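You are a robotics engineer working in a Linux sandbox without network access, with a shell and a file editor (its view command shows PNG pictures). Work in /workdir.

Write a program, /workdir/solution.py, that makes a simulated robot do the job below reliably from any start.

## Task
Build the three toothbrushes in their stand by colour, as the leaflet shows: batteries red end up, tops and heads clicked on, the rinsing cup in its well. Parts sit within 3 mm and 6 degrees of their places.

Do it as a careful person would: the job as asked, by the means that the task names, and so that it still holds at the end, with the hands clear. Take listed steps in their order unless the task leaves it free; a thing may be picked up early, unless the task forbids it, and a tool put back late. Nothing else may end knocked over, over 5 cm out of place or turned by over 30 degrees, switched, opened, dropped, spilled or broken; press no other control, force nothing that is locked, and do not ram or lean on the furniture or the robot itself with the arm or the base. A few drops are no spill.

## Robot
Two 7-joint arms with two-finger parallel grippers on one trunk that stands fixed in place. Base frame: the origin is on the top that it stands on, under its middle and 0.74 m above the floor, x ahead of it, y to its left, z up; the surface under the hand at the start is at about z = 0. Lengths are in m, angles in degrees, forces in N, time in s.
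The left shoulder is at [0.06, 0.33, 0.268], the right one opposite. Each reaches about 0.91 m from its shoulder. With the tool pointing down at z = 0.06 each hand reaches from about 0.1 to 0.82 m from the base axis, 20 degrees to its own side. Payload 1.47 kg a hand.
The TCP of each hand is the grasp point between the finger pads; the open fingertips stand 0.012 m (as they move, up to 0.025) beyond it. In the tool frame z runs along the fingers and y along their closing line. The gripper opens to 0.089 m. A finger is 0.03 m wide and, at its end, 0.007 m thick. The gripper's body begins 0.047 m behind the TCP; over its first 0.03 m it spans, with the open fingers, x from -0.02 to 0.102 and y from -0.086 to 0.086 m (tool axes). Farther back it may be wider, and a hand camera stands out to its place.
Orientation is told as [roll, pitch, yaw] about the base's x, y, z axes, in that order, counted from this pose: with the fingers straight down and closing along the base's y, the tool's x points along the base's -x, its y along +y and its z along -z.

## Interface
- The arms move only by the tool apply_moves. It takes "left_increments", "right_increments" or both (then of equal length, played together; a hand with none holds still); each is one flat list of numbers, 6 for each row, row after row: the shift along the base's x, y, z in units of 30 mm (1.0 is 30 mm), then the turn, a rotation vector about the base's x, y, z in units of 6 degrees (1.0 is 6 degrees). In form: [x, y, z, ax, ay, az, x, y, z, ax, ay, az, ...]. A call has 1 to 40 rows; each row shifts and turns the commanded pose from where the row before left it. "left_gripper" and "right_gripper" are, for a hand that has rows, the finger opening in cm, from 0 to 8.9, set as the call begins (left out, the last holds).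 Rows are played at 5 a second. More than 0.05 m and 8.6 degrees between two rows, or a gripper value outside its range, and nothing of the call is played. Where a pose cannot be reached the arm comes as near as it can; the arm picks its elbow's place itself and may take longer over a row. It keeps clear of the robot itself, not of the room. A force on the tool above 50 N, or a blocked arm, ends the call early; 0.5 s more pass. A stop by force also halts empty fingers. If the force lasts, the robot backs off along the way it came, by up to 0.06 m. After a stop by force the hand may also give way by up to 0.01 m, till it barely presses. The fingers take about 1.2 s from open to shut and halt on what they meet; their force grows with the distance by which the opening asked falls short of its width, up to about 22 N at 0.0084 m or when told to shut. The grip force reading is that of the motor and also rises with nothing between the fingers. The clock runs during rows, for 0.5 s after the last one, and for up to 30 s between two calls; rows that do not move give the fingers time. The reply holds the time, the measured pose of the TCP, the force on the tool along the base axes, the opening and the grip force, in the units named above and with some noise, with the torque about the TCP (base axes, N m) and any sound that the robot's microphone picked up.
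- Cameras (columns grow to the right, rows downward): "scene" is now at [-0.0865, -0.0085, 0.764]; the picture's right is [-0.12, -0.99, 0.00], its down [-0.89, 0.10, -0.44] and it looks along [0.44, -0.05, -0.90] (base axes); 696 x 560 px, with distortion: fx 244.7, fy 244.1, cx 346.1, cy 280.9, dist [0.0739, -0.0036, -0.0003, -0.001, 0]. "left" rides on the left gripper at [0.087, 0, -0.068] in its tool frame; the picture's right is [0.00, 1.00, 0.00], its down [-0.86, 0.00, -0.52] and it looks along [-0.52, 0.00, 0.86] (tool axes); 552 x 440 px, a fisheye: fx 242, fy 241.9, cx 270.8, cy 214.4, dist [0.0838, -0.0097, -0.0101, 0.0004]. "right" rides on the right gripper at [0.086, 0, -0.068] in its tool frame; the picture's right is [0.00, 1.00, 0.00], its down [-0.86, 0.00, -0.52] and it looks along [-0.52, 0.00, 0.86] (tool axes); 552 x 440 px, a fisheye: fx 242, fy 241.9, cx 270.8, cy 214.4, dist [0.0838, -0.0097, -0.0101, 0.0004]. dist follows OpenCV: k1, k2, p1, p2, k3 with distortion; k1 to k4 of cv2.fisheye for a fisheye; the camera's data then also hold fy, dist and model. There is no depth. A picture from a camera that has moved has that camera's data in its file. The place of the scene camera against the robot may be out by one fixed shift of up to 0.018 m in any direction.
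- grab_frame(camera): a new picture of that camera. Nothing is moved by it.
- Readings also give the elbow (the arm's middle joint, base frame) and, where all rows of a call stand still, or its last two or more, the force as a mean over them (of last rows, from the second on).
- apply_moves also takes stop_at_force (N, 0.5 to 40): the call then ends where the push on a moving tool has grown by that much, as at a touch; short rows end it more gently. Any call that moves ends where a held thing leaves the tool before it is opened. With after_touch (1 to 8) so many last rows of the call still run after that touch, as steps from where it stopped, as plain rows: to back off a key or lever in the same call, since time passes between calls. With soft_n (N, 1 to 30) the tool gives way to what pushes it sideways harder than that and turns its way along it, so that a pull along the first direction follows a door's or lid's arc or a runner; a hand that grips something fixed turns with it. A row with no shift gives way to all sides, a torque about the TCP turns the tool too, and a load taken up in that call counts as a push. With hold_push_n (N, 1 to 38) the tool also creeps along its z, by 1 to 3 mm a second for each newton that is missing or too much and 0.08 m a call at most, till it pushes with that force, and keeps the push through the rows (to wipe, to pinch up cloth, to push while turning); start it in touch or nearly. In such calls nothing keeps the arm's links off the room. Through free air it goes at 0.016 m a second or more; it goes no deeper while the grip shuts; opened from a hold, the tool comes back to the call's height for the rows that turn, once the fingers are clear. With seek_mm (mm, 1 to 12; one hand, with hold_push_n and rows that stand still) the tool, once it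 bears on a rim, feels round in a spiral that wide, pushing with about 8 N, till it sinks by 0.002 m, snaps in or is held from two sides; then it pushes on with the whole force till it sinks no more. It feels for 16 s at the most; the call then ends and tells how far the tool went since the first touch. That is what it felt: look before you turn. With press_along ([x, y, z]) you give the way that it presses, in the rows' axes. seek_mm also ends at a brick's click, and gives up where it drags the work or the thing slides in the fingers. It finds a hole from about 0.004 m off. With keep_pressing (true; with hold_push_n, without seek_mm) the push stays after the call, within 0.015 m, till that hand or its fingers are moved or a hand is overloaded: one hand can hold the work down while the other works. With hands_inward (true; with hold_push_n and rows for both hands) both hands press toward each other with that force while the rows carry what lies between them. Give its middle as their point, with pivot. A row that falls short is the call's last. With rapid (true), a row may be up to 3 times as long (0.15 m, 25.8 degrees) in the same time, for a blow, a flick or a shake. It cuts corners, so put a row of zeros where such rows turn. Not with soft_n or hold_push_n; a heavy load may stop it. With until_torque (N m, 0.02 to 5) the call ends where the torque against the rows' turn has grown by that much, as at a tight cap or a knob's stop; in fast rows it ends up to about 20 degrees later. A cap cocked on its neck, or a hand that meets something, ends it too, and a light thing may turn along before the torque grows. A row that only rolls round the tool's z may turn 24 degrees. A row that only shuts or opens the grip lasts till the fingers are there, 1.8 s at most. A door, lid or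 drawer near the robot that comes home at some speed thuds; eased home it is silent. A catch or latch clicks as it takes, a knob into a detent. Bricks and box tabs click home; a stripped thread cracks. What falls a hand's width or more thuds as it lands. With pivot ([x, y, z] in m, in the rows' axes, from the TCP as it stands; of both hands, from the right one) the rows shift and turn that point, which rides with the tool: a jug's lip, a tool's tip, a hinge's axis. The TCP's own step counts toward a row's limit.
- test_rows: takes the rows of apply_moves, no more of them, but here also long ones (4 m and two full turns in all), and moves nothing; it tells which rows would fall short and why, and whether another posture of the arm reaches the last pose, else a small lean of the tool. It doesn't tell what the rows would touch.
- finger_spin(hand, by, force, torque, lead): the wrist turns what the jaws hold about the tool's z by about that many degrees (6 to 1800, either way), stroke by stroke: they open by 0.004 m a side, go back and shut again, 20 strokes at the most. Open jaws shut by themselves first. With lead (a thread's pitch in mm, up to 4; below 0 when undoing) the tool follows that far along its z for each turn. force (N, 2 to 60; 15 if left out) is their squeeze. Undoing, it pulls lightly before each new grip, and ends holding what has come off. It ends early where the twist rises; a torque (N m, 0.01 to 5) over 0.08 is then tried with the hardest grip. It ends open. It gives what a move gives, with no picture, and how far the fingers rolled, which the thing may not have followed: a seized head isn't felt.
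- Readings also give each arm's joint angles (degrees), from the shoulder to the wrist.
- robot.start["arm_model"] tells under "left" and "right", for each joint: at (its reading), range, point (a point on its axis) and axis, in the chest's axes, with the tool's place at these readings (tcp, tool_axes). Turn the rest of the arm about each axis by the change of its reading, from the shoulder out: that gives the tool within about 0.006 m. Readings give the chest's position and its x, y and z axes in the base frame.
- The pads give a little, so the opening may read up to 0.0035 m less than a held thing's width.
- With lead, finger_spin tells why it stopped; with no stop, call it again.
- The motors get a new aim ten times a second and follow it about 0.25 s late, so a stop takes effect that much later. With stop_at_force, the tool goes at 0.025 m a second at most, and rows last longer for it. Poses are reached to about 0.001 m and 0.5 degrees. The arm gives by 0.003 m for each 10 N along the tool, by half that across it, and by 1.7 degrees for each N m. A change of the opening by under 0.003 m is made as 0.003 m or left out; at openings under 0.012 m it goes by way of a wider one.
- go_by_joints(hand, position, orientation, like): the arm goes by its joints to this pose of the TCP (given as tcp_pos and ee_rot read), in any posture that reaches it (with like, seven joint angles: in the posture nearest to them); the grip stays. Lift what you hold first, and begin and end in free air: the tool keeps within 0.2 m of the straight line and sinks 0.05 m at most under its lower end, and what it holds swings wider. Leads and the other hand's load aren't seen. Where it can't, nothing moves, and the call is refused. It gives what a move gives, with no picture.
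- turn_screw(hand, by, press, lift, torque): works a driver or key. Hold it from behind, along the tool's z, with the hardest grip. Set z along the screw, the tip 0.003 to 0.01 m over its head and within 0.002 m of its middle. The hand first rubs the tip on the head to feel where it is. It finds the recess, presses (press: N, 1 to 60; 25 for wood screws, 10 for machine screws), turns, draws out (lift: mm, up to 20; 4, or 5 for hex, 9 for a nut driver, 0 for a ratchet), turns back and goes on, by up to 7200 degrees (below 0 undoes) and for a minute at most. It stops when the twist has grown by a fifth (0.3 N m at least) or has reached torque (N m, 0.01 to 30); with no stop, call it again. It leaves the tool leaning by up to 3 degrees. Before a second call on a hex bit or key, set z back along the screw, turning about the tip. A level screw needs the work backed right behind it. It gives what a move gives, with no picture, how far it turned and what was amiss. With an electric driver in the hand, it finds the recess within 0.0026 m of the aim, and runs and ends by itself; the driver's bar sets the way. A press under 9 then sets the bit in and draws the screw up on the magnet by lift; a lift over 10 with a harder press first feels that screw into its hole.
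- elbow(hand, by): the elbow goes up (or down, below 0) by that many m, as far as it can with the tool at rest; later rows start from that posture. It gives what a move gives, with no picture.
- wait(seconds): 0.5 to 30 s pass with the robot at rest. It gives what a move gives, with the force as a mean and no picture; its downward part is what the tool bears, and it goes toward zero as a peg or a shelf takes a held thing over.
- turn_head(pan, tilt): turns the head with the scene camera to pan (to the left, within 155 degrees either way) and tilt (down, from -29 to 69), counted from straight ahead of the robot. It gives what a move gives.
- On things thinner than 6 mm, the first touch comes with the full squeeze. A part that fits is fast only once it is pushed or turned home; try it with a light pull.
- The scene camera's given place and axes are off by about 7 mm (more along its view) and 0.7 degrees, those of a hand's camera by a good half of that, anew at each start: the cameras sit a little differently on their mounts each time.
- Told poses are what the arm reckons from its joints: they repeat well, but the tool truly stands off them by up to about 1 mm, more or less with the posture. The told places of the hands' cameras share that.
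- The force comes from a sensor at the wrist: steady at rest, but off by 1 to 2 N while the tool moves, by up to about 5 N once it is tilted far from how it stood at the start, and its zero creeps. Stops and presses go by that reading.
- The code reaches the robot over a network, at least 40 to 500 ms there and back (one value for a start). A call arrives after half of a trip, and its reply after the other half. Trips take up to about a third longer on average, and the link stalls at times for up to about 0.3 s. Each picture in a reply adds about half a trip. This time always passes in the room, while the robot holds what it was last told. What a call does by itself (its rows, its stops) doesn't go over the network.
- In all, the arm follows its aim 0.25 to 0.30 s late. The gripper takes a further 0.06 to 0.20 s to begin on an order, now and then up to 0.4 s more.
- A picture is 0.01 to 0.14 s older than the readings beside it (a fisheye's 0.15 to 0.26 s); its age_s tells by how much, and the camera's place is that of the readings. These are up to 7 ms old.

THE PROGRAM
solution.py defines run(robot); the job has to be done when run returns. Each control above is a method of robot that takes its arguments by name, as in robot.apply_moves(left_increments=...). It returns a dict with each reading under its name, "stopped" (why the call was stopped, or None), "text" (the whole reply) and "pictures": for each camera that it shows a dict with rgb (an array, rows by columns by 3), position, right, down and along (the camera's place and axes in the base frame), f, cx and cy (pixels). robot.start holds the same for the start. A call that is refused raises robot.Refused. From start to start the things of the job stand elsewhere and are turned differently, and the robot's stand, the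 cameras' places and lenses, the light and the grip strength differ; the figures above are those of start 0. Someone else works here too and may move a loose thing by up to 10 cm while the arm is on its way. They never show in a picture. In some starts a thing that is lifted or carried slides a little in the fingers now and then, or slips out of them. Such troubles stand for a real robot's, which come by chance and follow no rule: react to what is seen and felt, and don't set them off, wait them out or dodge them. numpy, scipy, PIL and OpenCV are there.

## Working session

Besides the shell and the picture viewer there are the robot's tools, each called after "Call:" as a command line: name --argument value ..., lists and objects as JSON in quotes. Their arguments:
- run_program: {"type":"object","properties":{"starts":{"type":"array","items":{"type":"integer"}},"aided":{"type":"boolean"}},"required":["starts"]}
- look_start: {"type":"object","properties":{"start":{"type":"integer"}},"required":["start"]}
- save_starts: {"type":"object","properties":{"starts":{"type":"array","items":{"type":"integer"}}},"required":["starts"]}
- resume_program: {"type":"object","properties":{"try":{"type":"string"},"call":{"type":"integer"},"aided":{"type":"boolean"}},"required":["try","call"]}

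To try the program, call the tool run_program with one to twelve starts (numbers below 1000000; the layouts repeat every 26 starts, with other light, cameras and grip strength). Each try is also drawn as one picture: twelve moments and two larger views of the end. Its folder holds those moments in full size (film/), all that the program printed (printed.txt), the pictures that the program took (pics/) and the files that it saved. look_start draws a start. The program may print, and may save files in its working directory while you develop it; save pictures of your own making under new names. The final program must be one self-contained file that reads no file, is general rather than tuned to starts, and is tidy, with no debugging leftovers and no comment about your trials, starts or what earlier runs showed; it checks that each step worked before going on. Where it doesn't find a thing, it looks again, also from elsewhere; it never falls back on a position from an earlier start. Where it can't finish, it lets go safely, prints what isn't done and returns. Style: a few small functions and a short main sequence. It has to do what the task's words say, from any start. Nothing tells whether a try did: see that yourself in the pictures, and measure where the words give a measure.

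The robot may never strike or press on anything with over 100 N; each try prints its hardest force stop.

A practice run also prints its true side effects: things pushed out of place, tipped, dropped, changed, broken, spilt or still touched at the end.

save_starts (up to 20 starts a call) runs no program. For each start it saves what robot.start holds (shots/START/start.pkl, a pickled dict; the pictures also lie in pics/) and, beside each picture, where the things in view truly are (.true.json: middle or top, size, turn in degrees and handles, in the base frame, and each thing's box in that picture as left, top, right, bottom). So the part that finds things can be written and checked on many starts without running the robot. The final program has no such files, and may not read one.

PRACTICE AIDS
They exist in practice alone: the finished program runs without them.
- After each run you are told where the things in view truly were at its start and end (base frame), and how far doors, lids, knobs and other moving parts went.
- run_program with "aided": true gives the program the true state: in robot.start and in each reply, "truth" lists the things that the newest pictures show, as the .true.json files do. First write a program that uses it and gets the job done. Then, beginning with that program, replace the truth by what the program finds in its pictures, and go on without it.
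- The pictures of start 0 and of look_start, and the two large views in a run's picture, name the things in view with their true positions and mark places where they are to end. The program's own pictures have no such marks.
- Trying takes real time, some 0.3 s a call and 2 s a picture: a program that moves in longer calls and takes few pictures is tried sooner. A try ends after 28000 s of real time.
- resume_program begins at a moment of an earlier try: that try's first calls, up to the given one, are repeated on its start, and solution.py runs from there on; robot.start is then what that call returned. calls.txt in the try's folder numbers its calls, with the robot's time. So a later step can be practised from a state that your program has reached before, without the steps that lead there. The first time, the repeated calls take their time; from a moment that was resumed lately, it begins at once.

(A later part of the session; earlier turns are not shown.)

View /workdir/v.png

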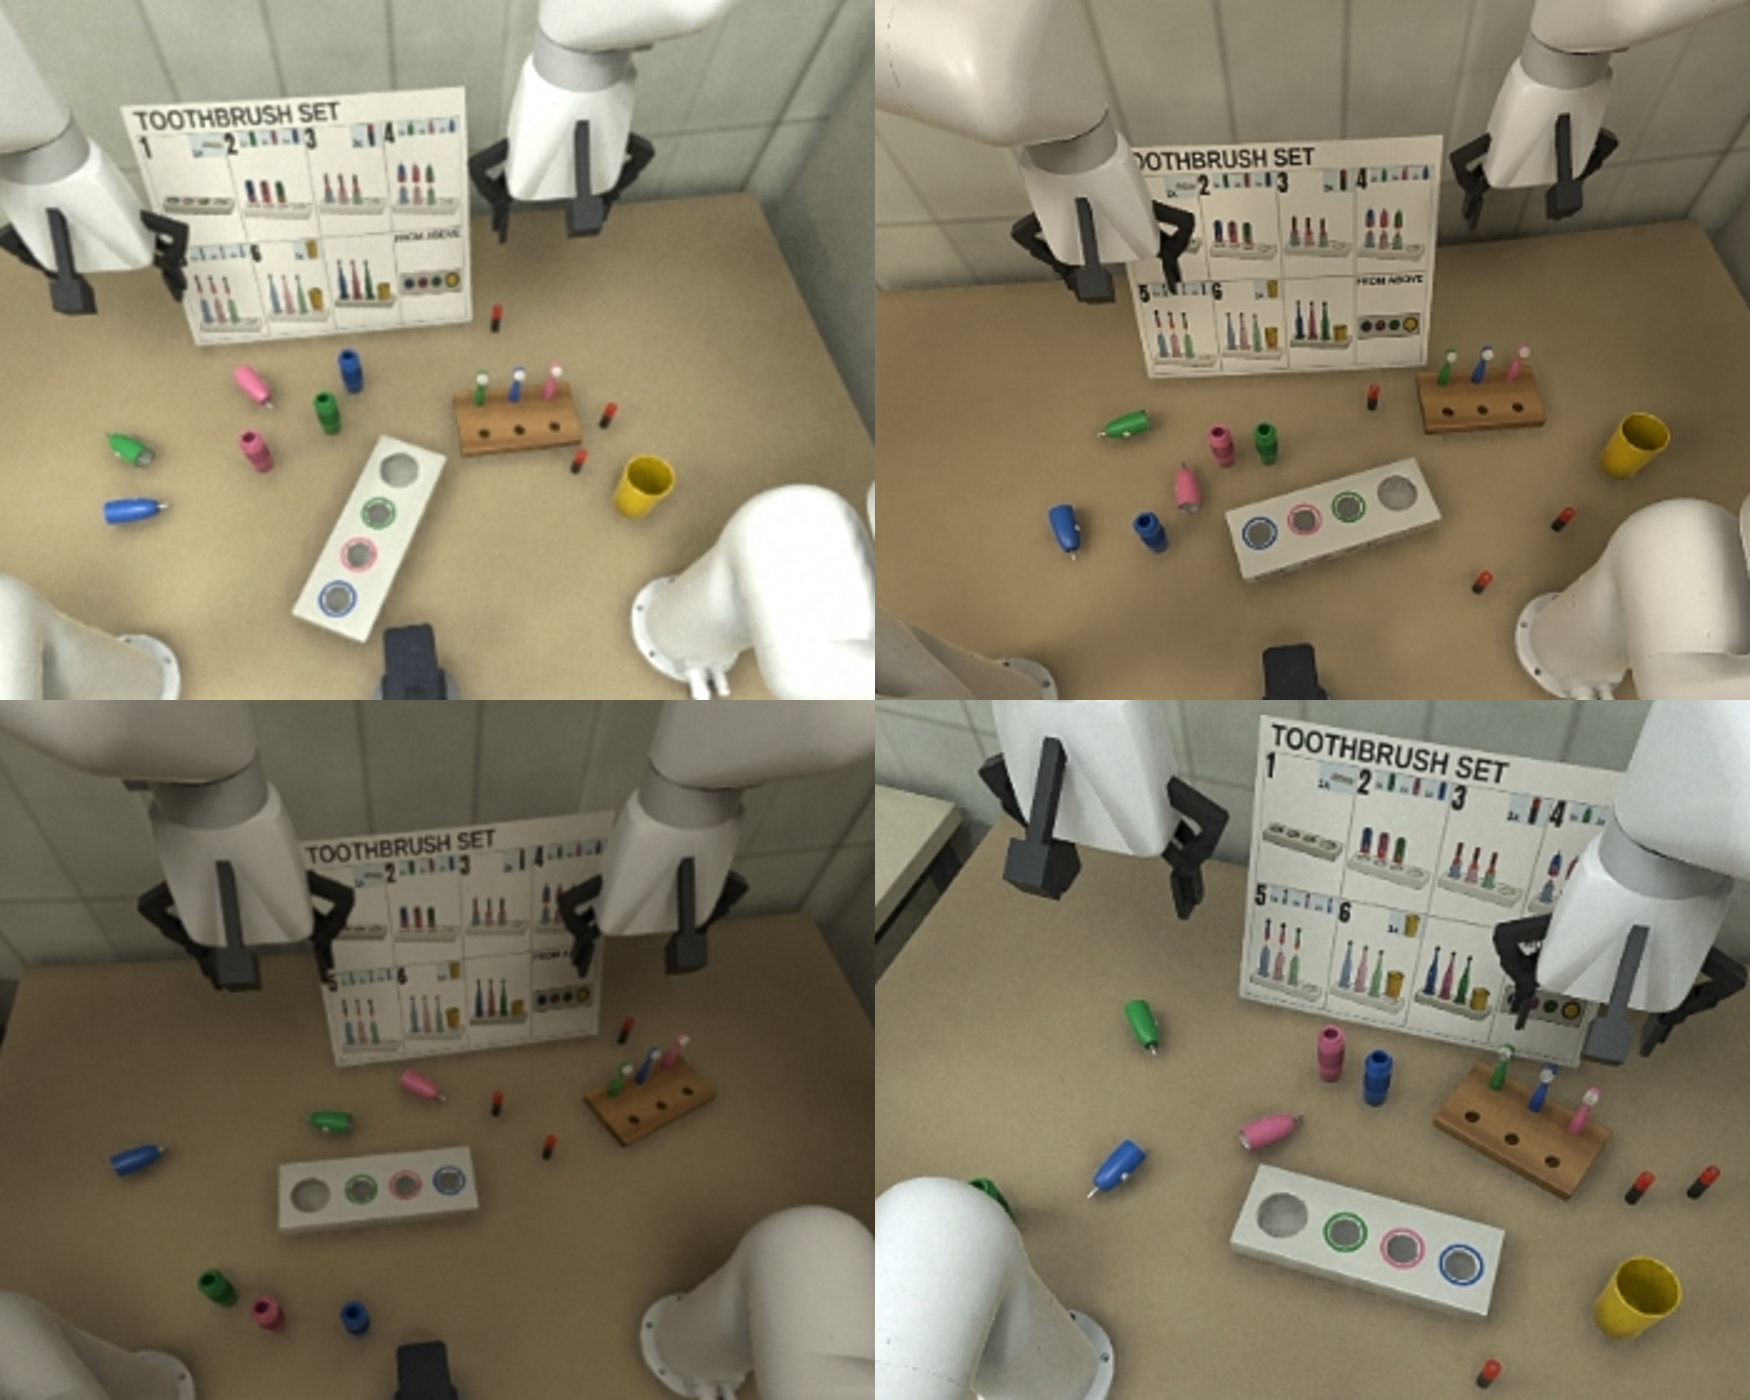

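```bash
cd /workdir; mkdir -p dev; cat > dev/lib0.py <<'E'
import numpy as np, cv2, pickle
from scipy.spatial.transform import Rotation as Rot
from PIL import Image
R0=np.diag([-1.,1,-1])
def rpy(r,p,y): return Rot.from_euler('xyz',[r,p,y],degrees=True).as_matrix()@R0
class B:
    def __init__(s,robot):
        s.r=robot; s.last=robot.start; s.n=0
    def pose(s,h):
        return np.array(s.last[h+'_tcp_pos']), rpy(*s.last[h+'_ee_rot'])
    def rows(s,h,p,R,step=0.04,turn=8):
        p0,Rc=s.pose(h)
        if R is None: R=Rc
        d=np.array(p)-p0; w=Rot.from_matrix(R@Rc.T).as_rotvec(degrees=True)
        n=int(max(1,np.ceil(np.linalg.norm(d)/step),np.ceil(np.linalg.norm(w)/turn)))
        return list(np.r_[d/n/0.03,w/n/6])*n
    def go(s,h,p,R=None,step=0.04,grip=None,hold=0,**kw):
        rows=[float(v) for v in s.rows(h,p,R,step)]+[0.]*6*hold
        if grip is not None: kw[h+'_gripper']=grip
        s.last=s.r.apply_moves(**{h+'_increments':rows},**kw)
        print('go',h,np.round(p,4),'->',s.last[h+'_tcp_pos'],s.last[h+'_ee_rot'],s.last[h+'_wrist_force'],s.last[h+'_opening'],s.last[h+'_gripper_force'],s.last['stopped'],list(s.last.get('pictures',{})))
        return s.last
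    def snap(s,c,name):
        r=s.r.grab_frame(camera=c)
        p=r['pictures'][c]
        Image.fromarray(p['rgb']).save(name+'.png')
        pickle.dump(r,open(name+'.pkl','wb'))
        return r
E
cat dev/lib0.py > solution.py; cat >> solution.py <<'E'
def run(robot):
    b=B(robot)
    print(robot.start['truth'])
    r=b.go('left',[0.35,0.40,0.30],rpy(0,0,0)); print(r['text']); print(r.keys())
    # leaflet close-ups
    for i,(y,z,x) in enumerate([(0.17,0.24,0.53),(0.07,0.24,0.53),(-0.03,0.24,0.53),(0.17,0.16,0.49),(0.07,0.16,0.49),(-0.03,0.16,0.49)]):
        b.go('right',[x+0.04,y,z+0.02],rpy(0,-30,0),hold=2)
        r=b.snap('right',f'leaf{i}')
    print(r['text'],r.keys())
    b.go('right',[0.45,-0.176,0.25],rpy(0,0,0))
    b.go('right',[0.40,-0.176,0.125],rpy(0,0,0),hold=2)
    b.snap('right','heads')
    b.go('right',[0.40,-0.176,0.25],rpy(0,0,0),hold=2)
    b.go('right',[0.287,-0.246,0.09],rpy(0,0,0),hold=2)
    b.snap('right','batt')
    b.go('right',[0.3,-0.25,0.25],rpy(0,0,0),hold=2)
    b.go('left',[0.285,0.333,0.05],rpy(0,0,0),hold=2)
    b.snap('left','top_b')
    b.go('left',[0.43,0.363,0.05],rpy(0,0,0),hold=2)
    b.snap('left','top_g')
    b.go('left',[0.43,0.363,0.2],rpy(0,0,0),hold=2)
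    b.go('left',[0.38,0.182,0.12],rpy(0,0,0),hold=2)
    b.snap('left','grip')
    b.go('left',[0.28,0.034,0.12],rpy(0,0,0),hold=2)
    b.snap('left','stand')
    print(robot.test_rows(left_increments=[0,0,-1,0,0,0, 0,0,0,0,0,15,0,0,0,0,0,15,0,0,0,0,0,15]))
E
```

```text
(no output)
```

Call:
run_program --starts '[0]' --aided true

```text
start 0: the program ran to its end; ended at 43 s after 30 calls; force stops 0; side effects: none; picture: runs/004_start0/film.png
truly, at the start (base frame, m): toothbrush stand middle [0.217, 0.034, 0.015], turned -28.0 degrees; rinsing cup middle [0.231, -0.31, 0.041], turned 156.0 degrees; blue brush grip middle [0.46, 0.051, 0.037], turned 73.0 degrees; battery middle [0.287, -0.246, 0.025], turned -157.0 degrees; pink brush grip middle [0.343, 0.182, 0.037], turned 94.0 degrees; battery middle [0.354, -0.301, 0.025], turned 146.0 degrees; green brush grip middle [0.393, 0.086, 0.037], turned 117.0 degrees; battery middle [0.543, -0.172, 0.025], turned 138.0 degrees; blue motor top middle [0.285, 0.333, 0.014], turned -86.0 degrees; blue brush head middle [0.4, -0.176, 0.054], turned -89.0 degrees; pink motor top middle [0.457, 0.188, 0.014], turned -146.0 degrees; pink brush head middle [0.4, -0.226, 0.054], turned -89.0 degrees; green motor top middle [0.382, 0.363, 0.014], turned 50.0 degrees; green brush head middle [0.399, -0.126, 0.054], turned -89.0 degrees; parts block middle [0.373, -0.177, 0.016], turned -89.0 degrees; leaflet middle [0.653, 0.074, 0.133], turned -89.0 degrees
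truly, at the end (base frame, m): toothbrush stand middle [0.217, 0.034, 0.015], turned -28.0 degrees; rinsing cup middle [0.231, -0.31, 0.041], turned 156.0 degrees; blue brush grip middle [0.46, 0.051, 0.037], turned 73.0 degrees; battery middle [0.287, -0.246, 0.025], turned -157.0 degrees; pink brush grip middle [0.343, 0.182, 0.037], turned 94.0 degrees; battery middle [0.354, -0.301, 0.025], turned 146.0 degrees; green brush grip middle [0.393, 0.086, 0.037], turned 117.0 degrees; battery middle [0.543, -0.172, 0.025], turned 138.0 degrees; blue motor top middle [0.285, 0.333, 0.014], turned -86.0 degrees; blue brush head middle [0.4, -0.176, 0.054], turned -89.0 degrees; pink motor top middle [0.457, 0.188, 0.014], turned -146.0 degrees; pink brush head middle [0.4, -0.226, 0.054], turned -89.0 degrees; green motor top middle [0.382, 0.363, 0.014], turned 50.0 degrees; green brush head middle [0.399, -0.126, 0.054], turned -89.0 degrees; parts block middle [0.373, -0.177, 0.016], turned -89.0 degrees; leaflet middle [0.653, 0.074, 0.133], turned -89.0 degrees
28  0.034 0.12 ] -> [0.2797, 0.0339, 0.1195] [0.0, 0.0, 0.0] [0.2, -0.1, -0.3] 0.0888 0.0 None []
{'stopped': None, 'text': 'every row is in reach', 'every row is in reach': '', 'truth': [{'name': 'toothbrush stand', 'centre': [0.217, 0.034, 0.015], 'size': [0.265, 0.096, 0.03], 'yaw': -28.0, 'tilt': 0, 'foot_top_z': [0.0, 0.03]}, {'name': 'rinsing cup', 'centre': [0.231, -0.31, 0.041], 'size': [0.058, 0.057, 0.082], 'yaw': 156.0, 'tilt': 0, 'foot_top_z': [0.0, 0.082]}, {'name': 'blue brush grip', 'centre': [0.46, 0.051, 0.037], 'size': [0.03, 0.03, 0.074], 'yaw': 73.0, 'tilt': 0, 'foot_top_z': [0.0, 0.074]}, {'name': 'battery', 'centre': [0.287, -0.246, 0.025], 'size': [0.014, 0.014, 0.05], 'yaw': -157.0, 'tilt':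 0, 'foot_top_z': [0.0, 0.051]}, {'name': 'pink brush grip', 'centre': [0.343, 0.182, 0.037], 'size': [0.03, 0.03, 0.074], 'yaw': 94.0, 'tilt': 0, 'foot_top_z': [0.0, 0.074]}, {'name': 'battery', 'centre': [0.354, -0.301, 0.025], 'size': [0.014, 0.014, 0.05], 'yaw': 146.0, 'tilt': 0, 'foot_top_z': [0.0, 0.051]}, {'name': 'green brush grip', 'centre': [0.393, 0.086, 0.037], 'size': [0.03, 0.03, 0.074], 'yaw': 117.0, 'tilt': 0, 'foot_top_z': [0.0, 0.074]}, {'name': 'battery', 'centre': [0.543, -0.172, 0.025], 'size': [0.014, 0.014, 0.05], 'yaw': 138.0, 'tilt': 0, 'foot_top_z': [0.0, 0.051]}, {'name': 'blue motor top', 'centre': [0.285, 0.333, 0.014], 'size': [0.03, 0.03, 0.074], 'yaw': -86.0, 'tilt': 94, 'foot_top_z': [-0.004, 0.032]}, {'name': 'blue brush head', 'centre': [0.4, -0.176, 0.054], 'size': [0.015, 0.018, 0.073], 'yaw': -89.0, 'tilt': 0, 'foot_top_z': [0.018, 0.091]}, {'name': 'pink motor top', 'centre': [0.457, 0.188, 0.014], 'size': [0.03, 0.03, 0.074], 'yaw': -146.0, 'tilt': 94, 'foot_top_z': [-0.004, 0.032]}, {'name': 'pink brush head', 'centre': [0.4, -0.226, 0.054], 'size': [0.015, 0.018, 0.073], 'yaw': -89.0, 'tilt': 0, 'foot_top_z': [0.018, 0.091]}, {'name': 'green motor top', 'centre': [0.382, 0.363, 0.014], 'size': [0.03, 0.03, 0.074], 'yaw': 50.0, 'tilt': 94, 'foot_top_z': [-0.004, 0.032]}, {'name': 'green brush head', 'centre': [0.399, -0.126, 0.054], 'size': [0.015, 0.018, 0.073], 'yaw': -89.0, 'tilt': 0, 'foot_top_z': [0.018, 0.091]}, {'name': 'parts block', 'centre': [0.373, -0.177, 0.016], 'size': [0.17, 0.1, 0.032], 'yaw': -89.0, 'tilt': 0, 'foot_top_z': [0.0, 0.032]}, {'name': 'leaflet', 'centre': [0.653, 0.074, 0.133], 'size': [0.42, 0.193, 0.265], 'yaw': -89.0, 'tilt': 0, 'foot_top_z': [0.0, 0.265]}], 'pictures': {}}
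```

```bash
cd /workdir/runs/004_start0; ls . pics; cut -c1-260 printed.txt | head -70; cat calls.txt | cut -c1-200 | head; python3 -c "
from PIL import Image
import glob
ims=[Image.open(glob.glob(f'**/leaf{s}.png',recursive=True)[0]).rotate(180).crop((76,100,476,440)).resize((800,680),Image.BICUBIC) for s in range(6)]
W=Image.new('RGB',(2400,1360))
for i,m in enumerate(ims): W.paste(m,((i%3)*800,(i//3)*680))
W.save('/workdir/v.png')
"
```

```text
.:
batt.pkl
batt.png
calls.txt
film
film.png
grip.pkl
grip.png
heads.pkl
heads.png
leaf0.pkl
leaf0.png
leaf1.pkl
leaf1.png
leaf2.pkl
leaf2.png
leaf3.pkl
leaf3.png
leaf4.pkl
leaf4.png
leaf5.pkl
leaf5.png
pics
printed.txt
solution.py
stand.pkl
stand.png
top_b.pkl
top_b.png
top_g.pkl
top_g.png

pics:
000_left.json
000_left.png
000_right.json
000_right.png
000_scene.json
000_scene.png
003_right.json
003_right.png
006_right.json
006_right.png
008_right.json
008_right.png
011_right.json
011_right.png
013_right.json
013_right.png
015_right.json
015_right.png
019_right.json
019_right.png
023_right.json
023_right.png
027_left.json
027_left.png
029_left.json
029_left.png
033_left.json
033_left.png
036_left.json
036_left.png
[{'name': 'toothbrush stand', 'centre': [0.217, 0.034, 0.015], 'size': [0.265, 0.096, 0.03], 'yaw': -28.0, 'tilt': 0, 'foot_top_z': [0.0, 0.03]}, {'name': 'rinsing cup', 'centre': [0.231, -0.31, 0.041], 'size': [0.058, 0.057, 0.082], 'yaw': 156.0, 'tilt': 0, '
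go left [0.35 0.4  0.3 ] -> [0.3499, 0.4001, 0.3004] [-0.1, -0.2, 0.0] [-0.1, 0.2, -0.2] 0.0888 0.0 None []
t: 1.7
left_tcp_pos: [0.3499, 0.4001, 0.3004]
left_ee_rot: [-0.1, -0.2, 0.0]
left_wrist_force: [-0.1, 0.2, -0.2]
left_torque: [-0.02, -0.01, 0.0]
left_opening: 0.0888
left_gripper_force: 0.0
left_joint angles: [56.1, -59.0, -43.1, 133.8, -36.1, 95.3, -153.6]
left_elbow: [-0.0389, 0.542, 0.4518]
right_tcp_pos: [0.425, -0.183, 0.3057]
right_ee_rot: [0.0, -0.1, -0.1]
right_wrist_force: [0.0, 0.3, 0.1]
right_torque: [-0.04, 0.0, 0.01]
right_opening: 0.0888
right_gripper_force: 0.2
right_joint angles: [83.1, -28.3, -49.4, 120.3, -21.5, 79.8, -138.6]
right_elbow: [0.087, -0.4428, 0.5421]
left joints allow a turn about the tool's z of: [70.0, -360.0]
chest position: [-0.0, 0.0002, 0.2682]
chest axes: [[1.0, 0.0001, 0.0], [-0.0001, 1.0, 0.0], [0.0, 0.0, 1.0]]
head pan, tilt: [-6.6, 63.6]
dict_keys(['stopped', 'text', 't', 'left_tcp_pos', 'left_ee_rot', 'left_wrist_force', 'left_torque', 'left_opening', 'left_gripper_force', 'left_joint angles', 'left_elbow', 'right_tcp_pos', 'right_ee_rot', 'right_wrist_force', 'right_torque', 'right_opening',
go right [0.57 0.17 0.26] -> [0.5699, 0.1701, 0.2594] [-0.1, -30.0, 0.0] [-0.4, -0.1, -0.4] 0.0888 0.0 None []
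go right [0.57 0.07 0.26] -> [0.5702, 0.0696, 0.26] [-0.1, -30.0, 0.0] [-0.6, 0.2, -0.3] 0.0888 0.1 None []
go right [ 0.57 -0.03  0.26] -> [0.5698, -0.0301, 0.26] [0.1, -30.0, 0.2] [-0.1, 0.1, -0.3] 0.0888 0.1 None []
go right [0.53 0.17 0.18] -> [0.5305, 0.1698, 0.1807] [-0.1, -29.9, 0.0] [-0.4, 0.0, -0.3] 0.0888 0.0 None []
go right [0.53 0.07 0.18] -> [0.5292, 0.0701, 0.1792] [0.1, -30.0, -0.1] [-0.6, 0.1, -0.6] 0.0888 0.2 None []
go right [ 0.53 -0.03  0.18] -> [0.5306, -0.0301, 0.1808] [0.2, -30.0, -0.1] [-0.8, 0.6, -0.2] 0.0888 0.1 None []
taken dict_keys(['stopped', 'text', 'taken', 'truth', 'pictures'])
go right [ 0.45  -0.176  0.25 ] -> [0.4505, -0.1758, 0.2503] [0.2, -0.3, 0.0] [-0.3, 0.6, -0.1] 0.0888 0.0 None []
go right [ 0.4   -0.176  0.125] -> [0.3994, -0.1763, 0.1246] [-0.2, 0.1, 0.0] [-0.3, -0.3, 0.0] 0.0888 0.1 None []
go right [ 0.4   -0.176  0.25 ] -> [0.4004, -0.1759, 0.2502] [-0.2, 0.1, 0.0] [0.0, -0.3, -0.9] 0.0888 0.1 None []
go right [ 0.287 -0.246  0.09 ] -> [0.287, -0.2459, 0.0903] [0.2, 0.1, 0.1] [-0.5, -0.3, -0.4] 0.0888 0.0 None []
go right [ 0.3  -0.25  0.25] -> [0.2998, -0.2499, 0.2499] [-0.1, -0.2, 0.0] [-0.2, 0.2, -0.4] 0.0888 0.1 None []
go left [0.285 0.333 0.05 ] -> [0.2851, 0.3324, 0.0507] [0.0, 0.0, 0.0] [0.2, 0.0, 0.1] 0.0888 0.1 None []
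go left [0.43  0.363 0.05 ] -> [0.4304, 0.3635, 0.0491] [0.0, 0.0, 0.0] [-0.1, 0.4, -0.3] 0.0888 0.0 None []
go left [0.43  0.363 0.2  ] -> [0.4295, 0.3629, 0.2002] [0.0, 0.0, 0.0] [0.1, 0.0, -0.3] 0.0888 0.2 None []
go left [0.38  0.182 0.12 ] -> [0.3806, 0.1819, 0.1202] [0.0, 0.0, 0.0] [0.0, 0.0, -0.2] 0.0888 0.0 None []
go left [0.28  0.034 0.12 ] -> [0.2797, 0.0339, 0.1195] [0.0, 0.0, 0.0] [0.2, -0.1, -0.3] 0.0888 0.0 None []
{'stopped': None, 'text': 'every row is in reach', 'every row is in reach': '', 'truth': [{'name': 'toothbrush stand', 'centre': [0.217, 0.034, 0.015], 'size': [0.265, 0.096, 0.03], 'yaw': -28.0, 'tilt': 0, 'foot_top_z': [0.0, 0.03]}, {'name': 'rinsing cup', '
1 1.7 s apply_moves
2 4.9 s apply_moves
3 5.2 s grab_frame
4 7.3 s apply_moves
5 7.6 s grab_frame
6 9.7 s apply_moves
7 10.0 s grab_frame
8 12.7 s apply_moves
9 12.9 s grab_frame
10 15.0 s apply_moves
```

View /workdir/v.png

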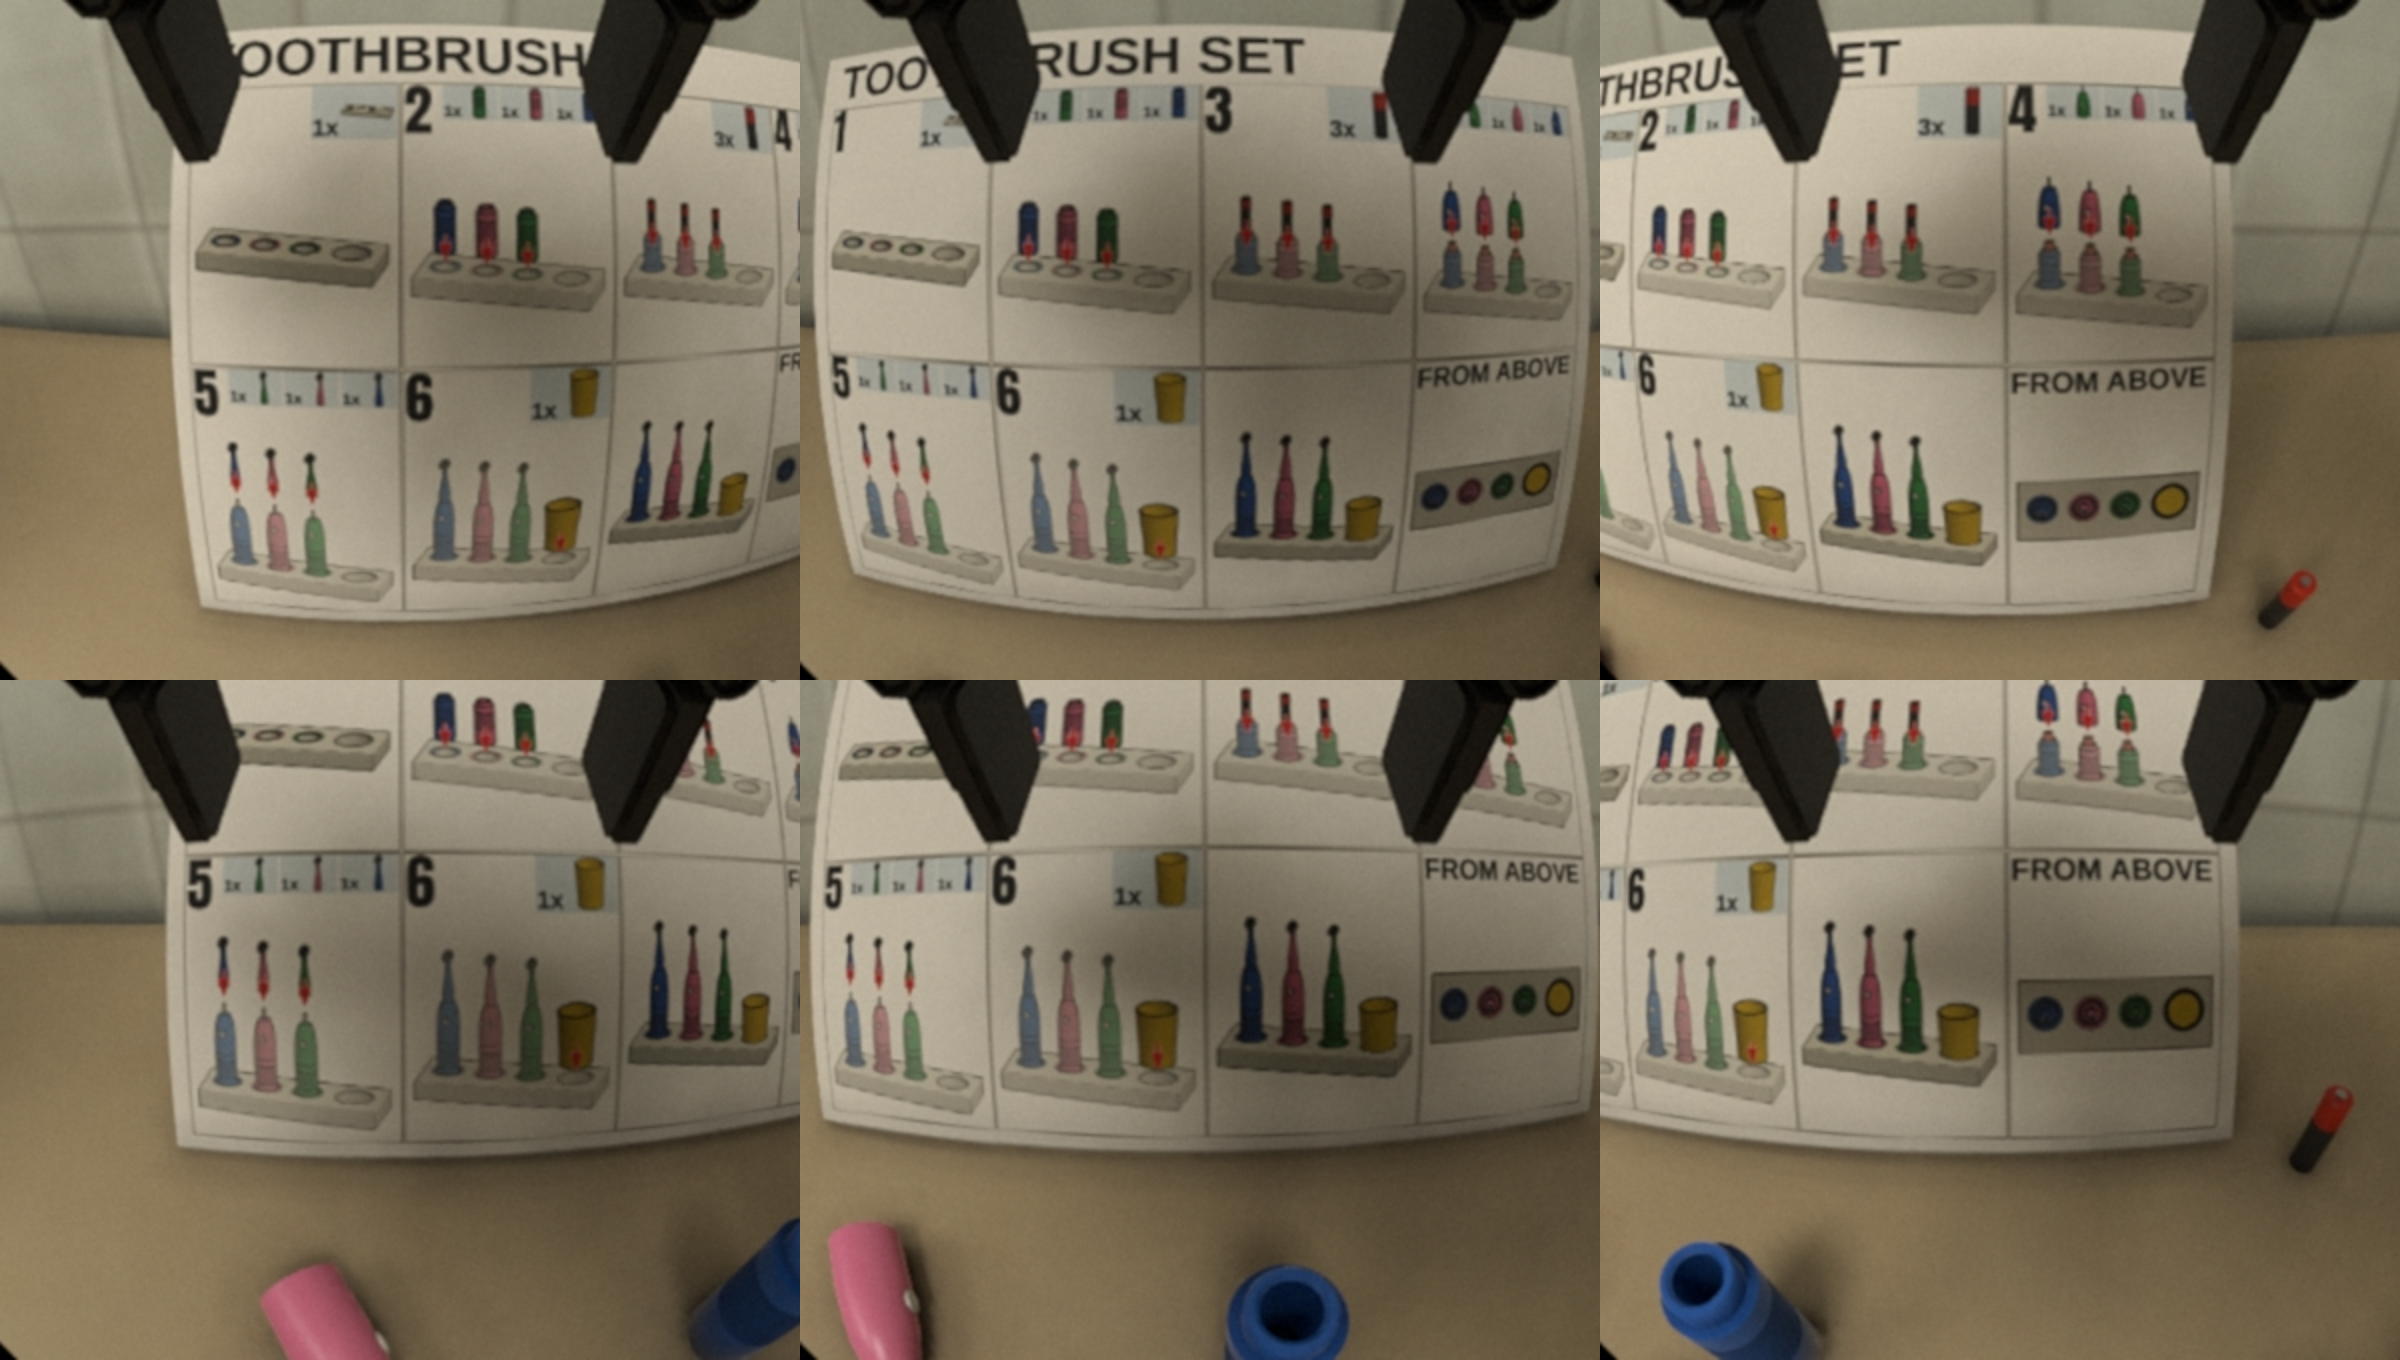

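```bash
cd /workdir/runs/004_start0; python3 -c "
from PIL import Image
ims=[Image.open(f'{s}.png').rotate(180).crop((116,140,446,440)).resize((660,600),Image.BICUBIC) for s in 'heads batt top_b top_g grip stand'.split()]
W=Image.new('RGB',(1980,1200))
for i,m in enumerate(ims): W.paste(m,((i%3)*660,(i//3)*600))
W.save('/workdir/v.png')
"
```

```text
(no output)
```

View /workdir/v.png

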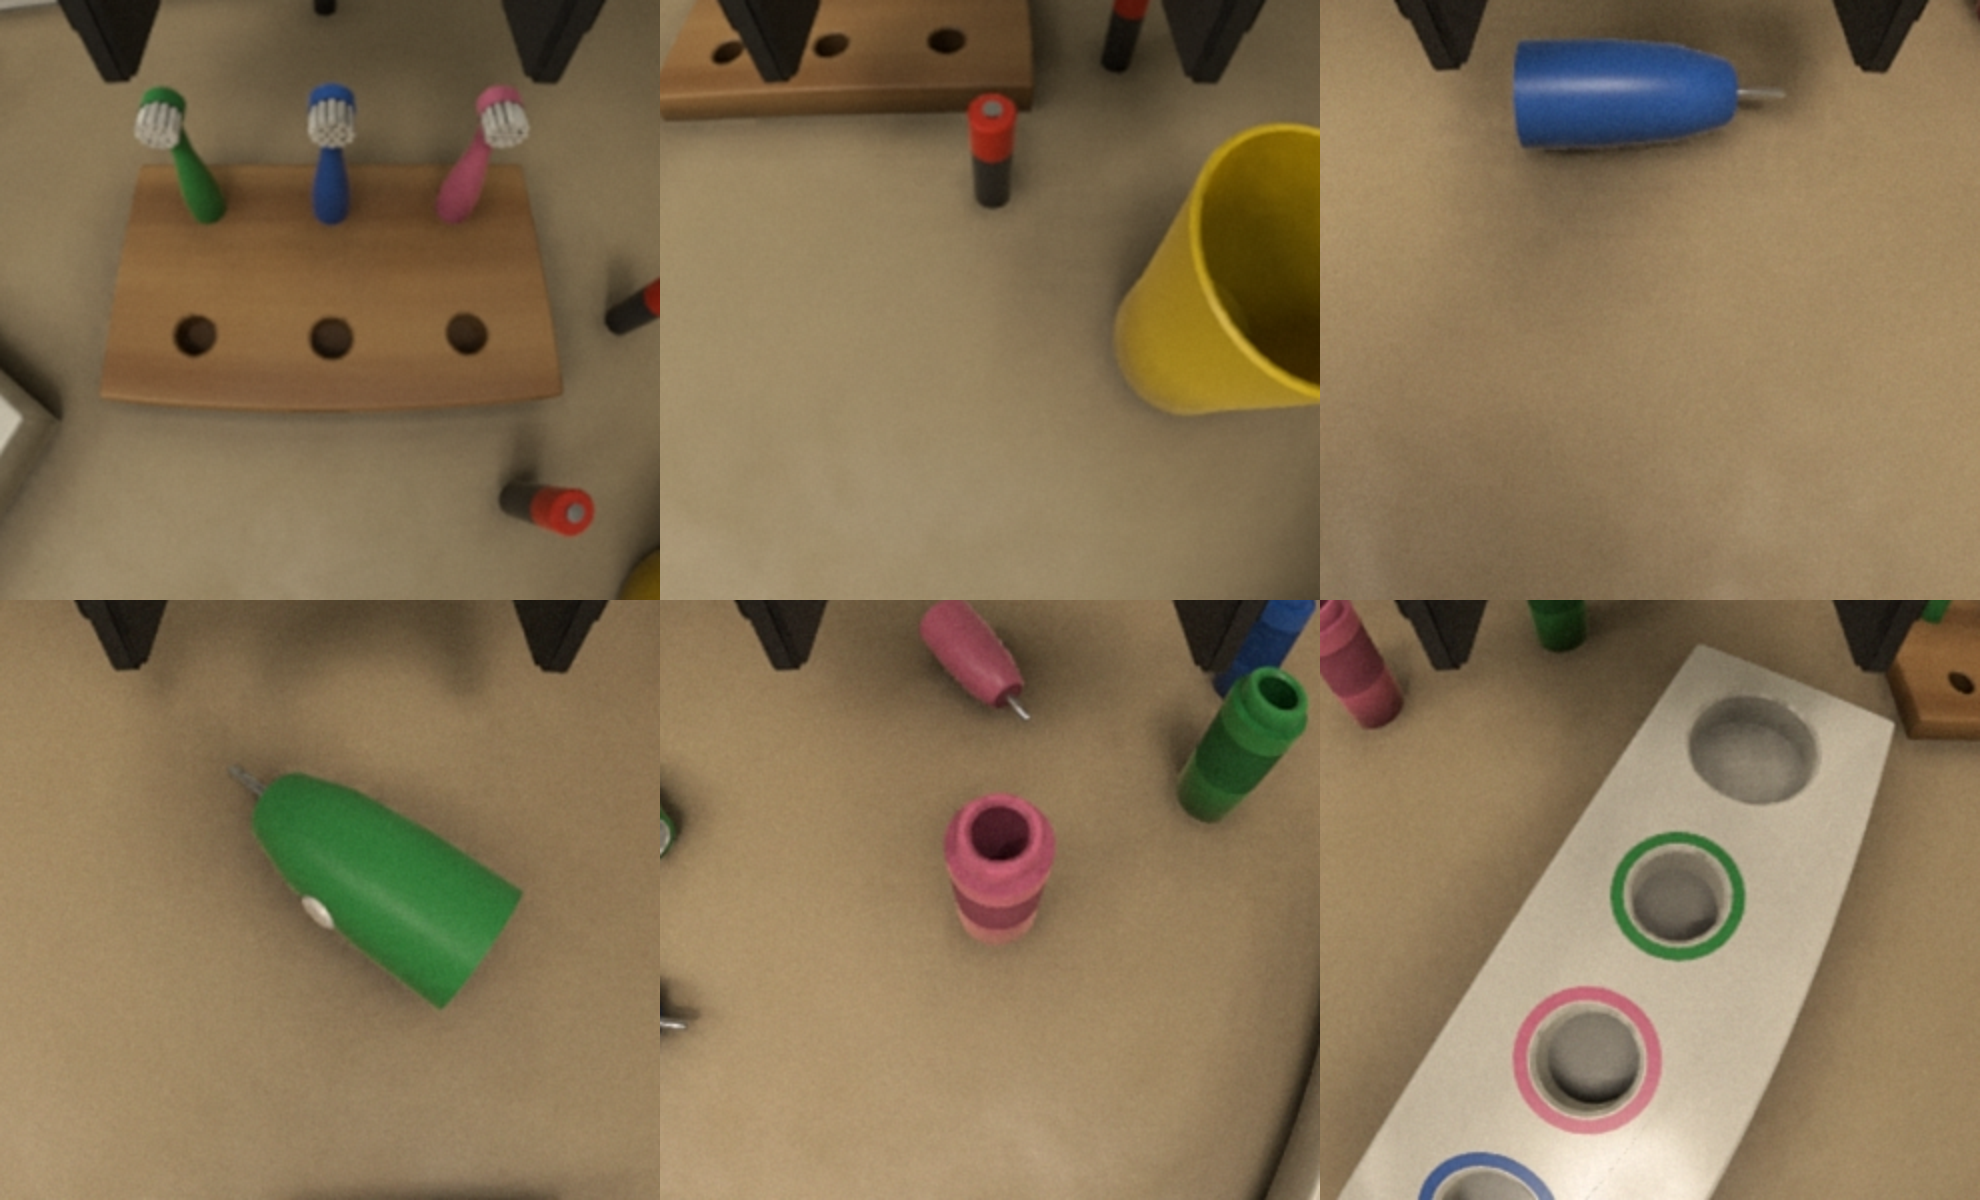

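```bash
cd /workdir; cat dev/lib0.py > solution.py; cat >> solution.py <<'E'
def run(robot):
    b=B(robot)
    b.go('right',[0.35,-0.45,0.30],rpy(0,0,0))
    c=np.array([0.20,0.045])
    k=0
    def at(h,c,z,yaw,off,name,pitch=0):
        nonlocal k
        a=np.radians(yaw); p=np.r_[np.array(c)+off*np.array([np.cos(a),np.sin(a)]),z]
        r=b.go(h,p,rpy(0,pitch,yaw),hold=3); print('   ',r[h+'_joint angles'],r[h+'_elbow'],[v for kk,v in r.items() if 'allow' in kk])
        rr=b.snap(h,f'{name}{k:02d}'); pickle.dump(r,open(f'{name}{k:02d}.st','wb')); k+=1
    for yaw in (0,60,120,180,240): at('left',c,0.13,yaw,0.03,'cal')
    for yaw in (240,120,0): at('left',c,0.25,yaw,0.03,'cal')
    # small corrective moves
    for i in range(4): b.go('left',[0.3,0.1,0.2],rpy(0,0,0),hold=2)
    for i in range(4):
        r=robot.apply_moves(left_increments=[0.01,0,0,0,0,0]+[0]*12); b.last=r; print(r['left_tcp_pos'],r['left_ee_rot'])
    for i in range(3):
        r=robot.apply_moves(left_increments=[0]*12); b.last=r; print(r['left_tcp_pos'],r['left_ee_rot'])
    b.go('left',[0.343,0.182,0.15],rpy(0,0,30))
    for yaw,off,z in ((30,0.0,0.11),(90,-0.04,0.11),(180,0.05,0.11)): at('left',[0.343,0.182],z,yaw,off,'grip')
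    for yaw,off,z in ((184,0.03,0.06),(184,0.085,0.06),(94,0.02,0.06),(50,0.02,0.06)): at('left',[0.285,0.333],z,yaw,off,'top')
    b.go('left',[0.3,0.35,0.15],rpy(0,0,0))
    for g in (6,4,3,2,1.4,0):
        r=b.go('left',[0.3,0.35,0.15],rpy(0,0,0),grip=g,hold=6); b.snap('left',f'fing{g}'); pickle.dump(r,open(f'fing{g}.st','wb'))
    b.go('left',[0.3,0.45,0.15],rpy(0,0,0))
    for g in (0,1.4,3,5,8.9):
        b.go('left',[0.3,0.47,0.035],rpy(0,0,0),grip=g,hold=6)
        r=b.go('left',[0.3,0.47,0.0],rpy(0,0,0),step=0.002,stop_at_force=3); print(r['text'][:200])
        b.last=robot.wait(seconds=0.5); print(b.last['left_tcp_pos'],b.last['left_wrist_force'])
        b.go('left',[0.3,0.47,0.035],rpy(0,0,0))
    b.go('left',[0.3,0.47,0.3],rpy(0,0,0))
    b.go('right',[0.3,-0.1,0.25],rpy(0,0,0))
    for yaw in (0,-60,-120,-180): at('right',c,0.13,yaw,0.03,'cal')
    for yaw in (-180,-90,0): at('right',c,0.25,yaw,0.03,'cal')
    for yaw,off,z in ((0,0.0,0.115),(-90,-0.02,0.115),(-180,0.0,0.115)): at('right',[0.4,-0.226],z,yaw,off,'head')
    for yaw,off,z in ((-90,0.0,0.13),(0,0.05,0.13)): at('right',[0.231,-0.31],z,yaw,off,'cup')
E
```

```text
(no output)
```

Call:
run_program --starts '[0]' --aided true

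```text
start 0: the program ran to its end; ended at 182 s after 103 calls; force stops 0; side effects: none; picture: runs/005_start0/film.png
truly, at the start (base frame, m): toothbrush stand middle [0.217, 0.034, 0.015], turned -28.0 degrees; rinsing cup middle [0.231, -0.31, 0.041], turned 156.0 degrees; blue brush grip middle [0.46, 0.051, 0.037], turned 73.0 degrees; battery middle [0.287, -0.246, 0.025], turned -157.0 degrees; pink brush grip middle [0.343, 0.182, 0.037], turned 94.0 degrees; battery middle [0.354, -0.301, 0.025], turned 146.0 degrees; green brush grip middle [0.393, 0.086, 0.037], turned 117.0 degrees; battery middle [0.543, -0.172, 0.025], turned 138.0 degrees; blue motor top middle [0.285, 0.333, 0.014], turned -86.0 degrees; blue brush head middle [0.4, -0.176, 0.054], turned -89.0 degrees; pink motor top middle [0.457, 0.188, 0.014], turned -146.0 degrees; pink brush head middle [0.4, -0.226, 0.054], turned -89.0 degrees; green motor top middle [0.382, 0.363, 0.014], turned 50.0 degrees; green brush head middle [0.399, -0.126, 0.054], turned -89.0 degrees; parts block middle [0.373, -0.177, 0.016], turned -89.0 degrees; leaflet middle [0.653, 0.074, 0.133], turned -89.0 degrees
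truly, at the end (base frame, m): toothbrush stand middle [0.217, 0.034, 0.015], turned -28.0 degrees; rinsing cup middle [0.231, -0.31, 0.041], turned 156.0 degrees; blue brush grip middle [0.46, 0.051, 0.037], turned 73.0 degrees; battery middle [0.287, -0.246, 0.025], turned -157.0 degrees; pink brush grip middle [0.343, 0.182, 0.037], turned 94.0 degrees; battery middle [0.354, -0.301, 0.025], turned 146.0 degrees; green brush grip middle [0.393, 0.086, 0.037], turned 117.0 degrees; battery middle [0.543, -0.172, 0.025], turned 138.0 degrees; blue motor top middle [0.285, 0.333, 0.014], turned -86.0 degrees; blue brush head middle [0.4, -0.176, 0.054], turned -89.0 degrees; pink motor top middle [0.457, 0.188, 0.014], turned -146.0 degrees; pink brush head middle [0.4, -0.226, 0.054], turned -89.0 degrees; green motor top middle [0.382, 0.363, 0.014], turned 50.0 degrees; green brush head middle [0.399, -0.126, 0.054], turned -89.0 degrees; parts block middle [0.373, -0.177, 0.016], turned -89.0 degrees
 None []
go right [0.23  0.045 0.13 ] -> [0.2299, 0.0455, 0.1302] [-0.1, -0.1, -0.1] [-0.1, 0.0, -0.4] 0.0888 0.0 None []
    [88.3, -2.9, -22.6, 137.5, -1.7, 45.3, -112.9] [0.081, -0.2971, 0.563] [[290.0, -60.0]]
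go right [0.215 0.019 0.13 ] -> [0.2142, 0.0193, 0.1301] [0.2, -0.1, -59.7] [0.0, 0.1, -0.1] 0.0888 0.1 None []
    [82.5, -8.7, -16.3, 143.6, -3.7, 44.8, -51.3] [0.0749, -0.327, 0.5652] [[230.0, -130.0]]
go right [0.185 0.019 0.13 ] -> [0.1861, 0.0192, 0.1302] [-0.1, 0.0, -120.0] [0.1, 0.0, -0.3] 0.0888 0.0 None []
    [81.8, -10.6, -11.7, 145.6, -2.9, 44.7, 12.4] [0.0699, -0.3349, 0.5649] [[170.0, -230.0]]
go right [0.17  0.045 0.13 ] -> [0.1698, 0.0446, 0.1303] [0.1, 0.5, 179.9] [-0.6, 0.3, -0.2] 0.0888 0.0 None []
    [76.5, -6.8, -2.6, 141.9, -1.1, 44.8, 74.8] [0.066, -0.313, 0.5651] [[100.0, -250.0]]
go right [0.17  0.045 0.25 ] -> [0.1706, 0.0446, 0.2502] [0.0, 0.0, 179.9] [-0.3, 0.0, -0.3] 0.0888 0.1 None []
    [78.5, -16.0, -4.5, 129.7, -1.3, 66.3, 74.8] [0.058, -0.3609, 0.564] [[100.0, -260.0]]
go right [0.2   0.015 0.25 ] -> [0.2005, 0.0146, 0.2502] [-0.2, -0.3, -89.8] [-0.3, 0.1, -0.5] 0.0888 0.0 None []
    [87.2, -20.3, -17.3, 132.6, -6.3, 67.4, -16.8] [0.0732, -0.3851, 0.5599] [[200.0, -210.0]]
go right [0.23  0.045 0.25 ] -> [0.2305, 0.0447, 0.2501] [-0.2, 0.0, -0.3] [-0.3, -0.7, 0.0] 0.0888 0.0 None []
    [101.3, -14.1, -32.8, 125.6, -8.3, 66.7, -107.1] [0.0931, -0.3519, 0.563] [[290.0, -70.0]]
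go right [ 0.4   -0.226  0.115] -> [0.3995, -0.2264, 0.1154] [0.2, -0.1, 0.1] [-0.1, 0.3, -0.4] 0.0888 0.1 None []
    [81.4, -26.1, -65.1, 148.2, -32.2, 48.1, -138.5] [0.0909, -0.445, 0.5408] [[340.0, -60.0]]
go right [ 0.4   -0.206  0.115] -> [0.3996, -0.2058, 0.1147] [0.1, 0.2, -90.0] [-0.3, -0.4, -0.2] 0.0888 0.0 None []
    [67.6, -15.2, -48.2, 148.2, -16.4, 43.1, -57.6] [0.08, -0.3851, 0.56] [[240.0, -150.0]]
go right [ 0.4   -0.226  0.115] -> [0.3995, -0.2258, 0.1153] [-0.1, 0.1, 180.0] [-0.1, -0.2, -0.3] 0.0888 0.1 None []
    [51.5, -14.0, -35.0, 149.6, -11.8, 42.4, 26.0] [0.0651, -0.372, 0.5631] [[150.0, -240.0]]
go right [ 0.231 -0.31   0.13 ] -> [0.2315, -0.3102, 0.1296] [0.2, -0.3, -89.9] [0.1, 0.3, -0.3] 0.0888 0.2 None []
    [40.1, -78.0, -37.2, 176.5, -37.1, 80.8, -52.1] [-0.1321, -0.5328, 0.37] [[250.0, -150.0]]
go right [ 0.281 -0.31   0.13 ] -> [0.2806, -0.3099, 0.1299] [0.0, 0.2, -0.3] [-0.6, 0.1, -0.5] 0.0888 0.0 None []
    [63.2, -79.0, -56.5, 166.4, -54.9, 86.8, -127.9] [-0.0279, -0.601, 0.3531] [[360.0, -60.0]]
```

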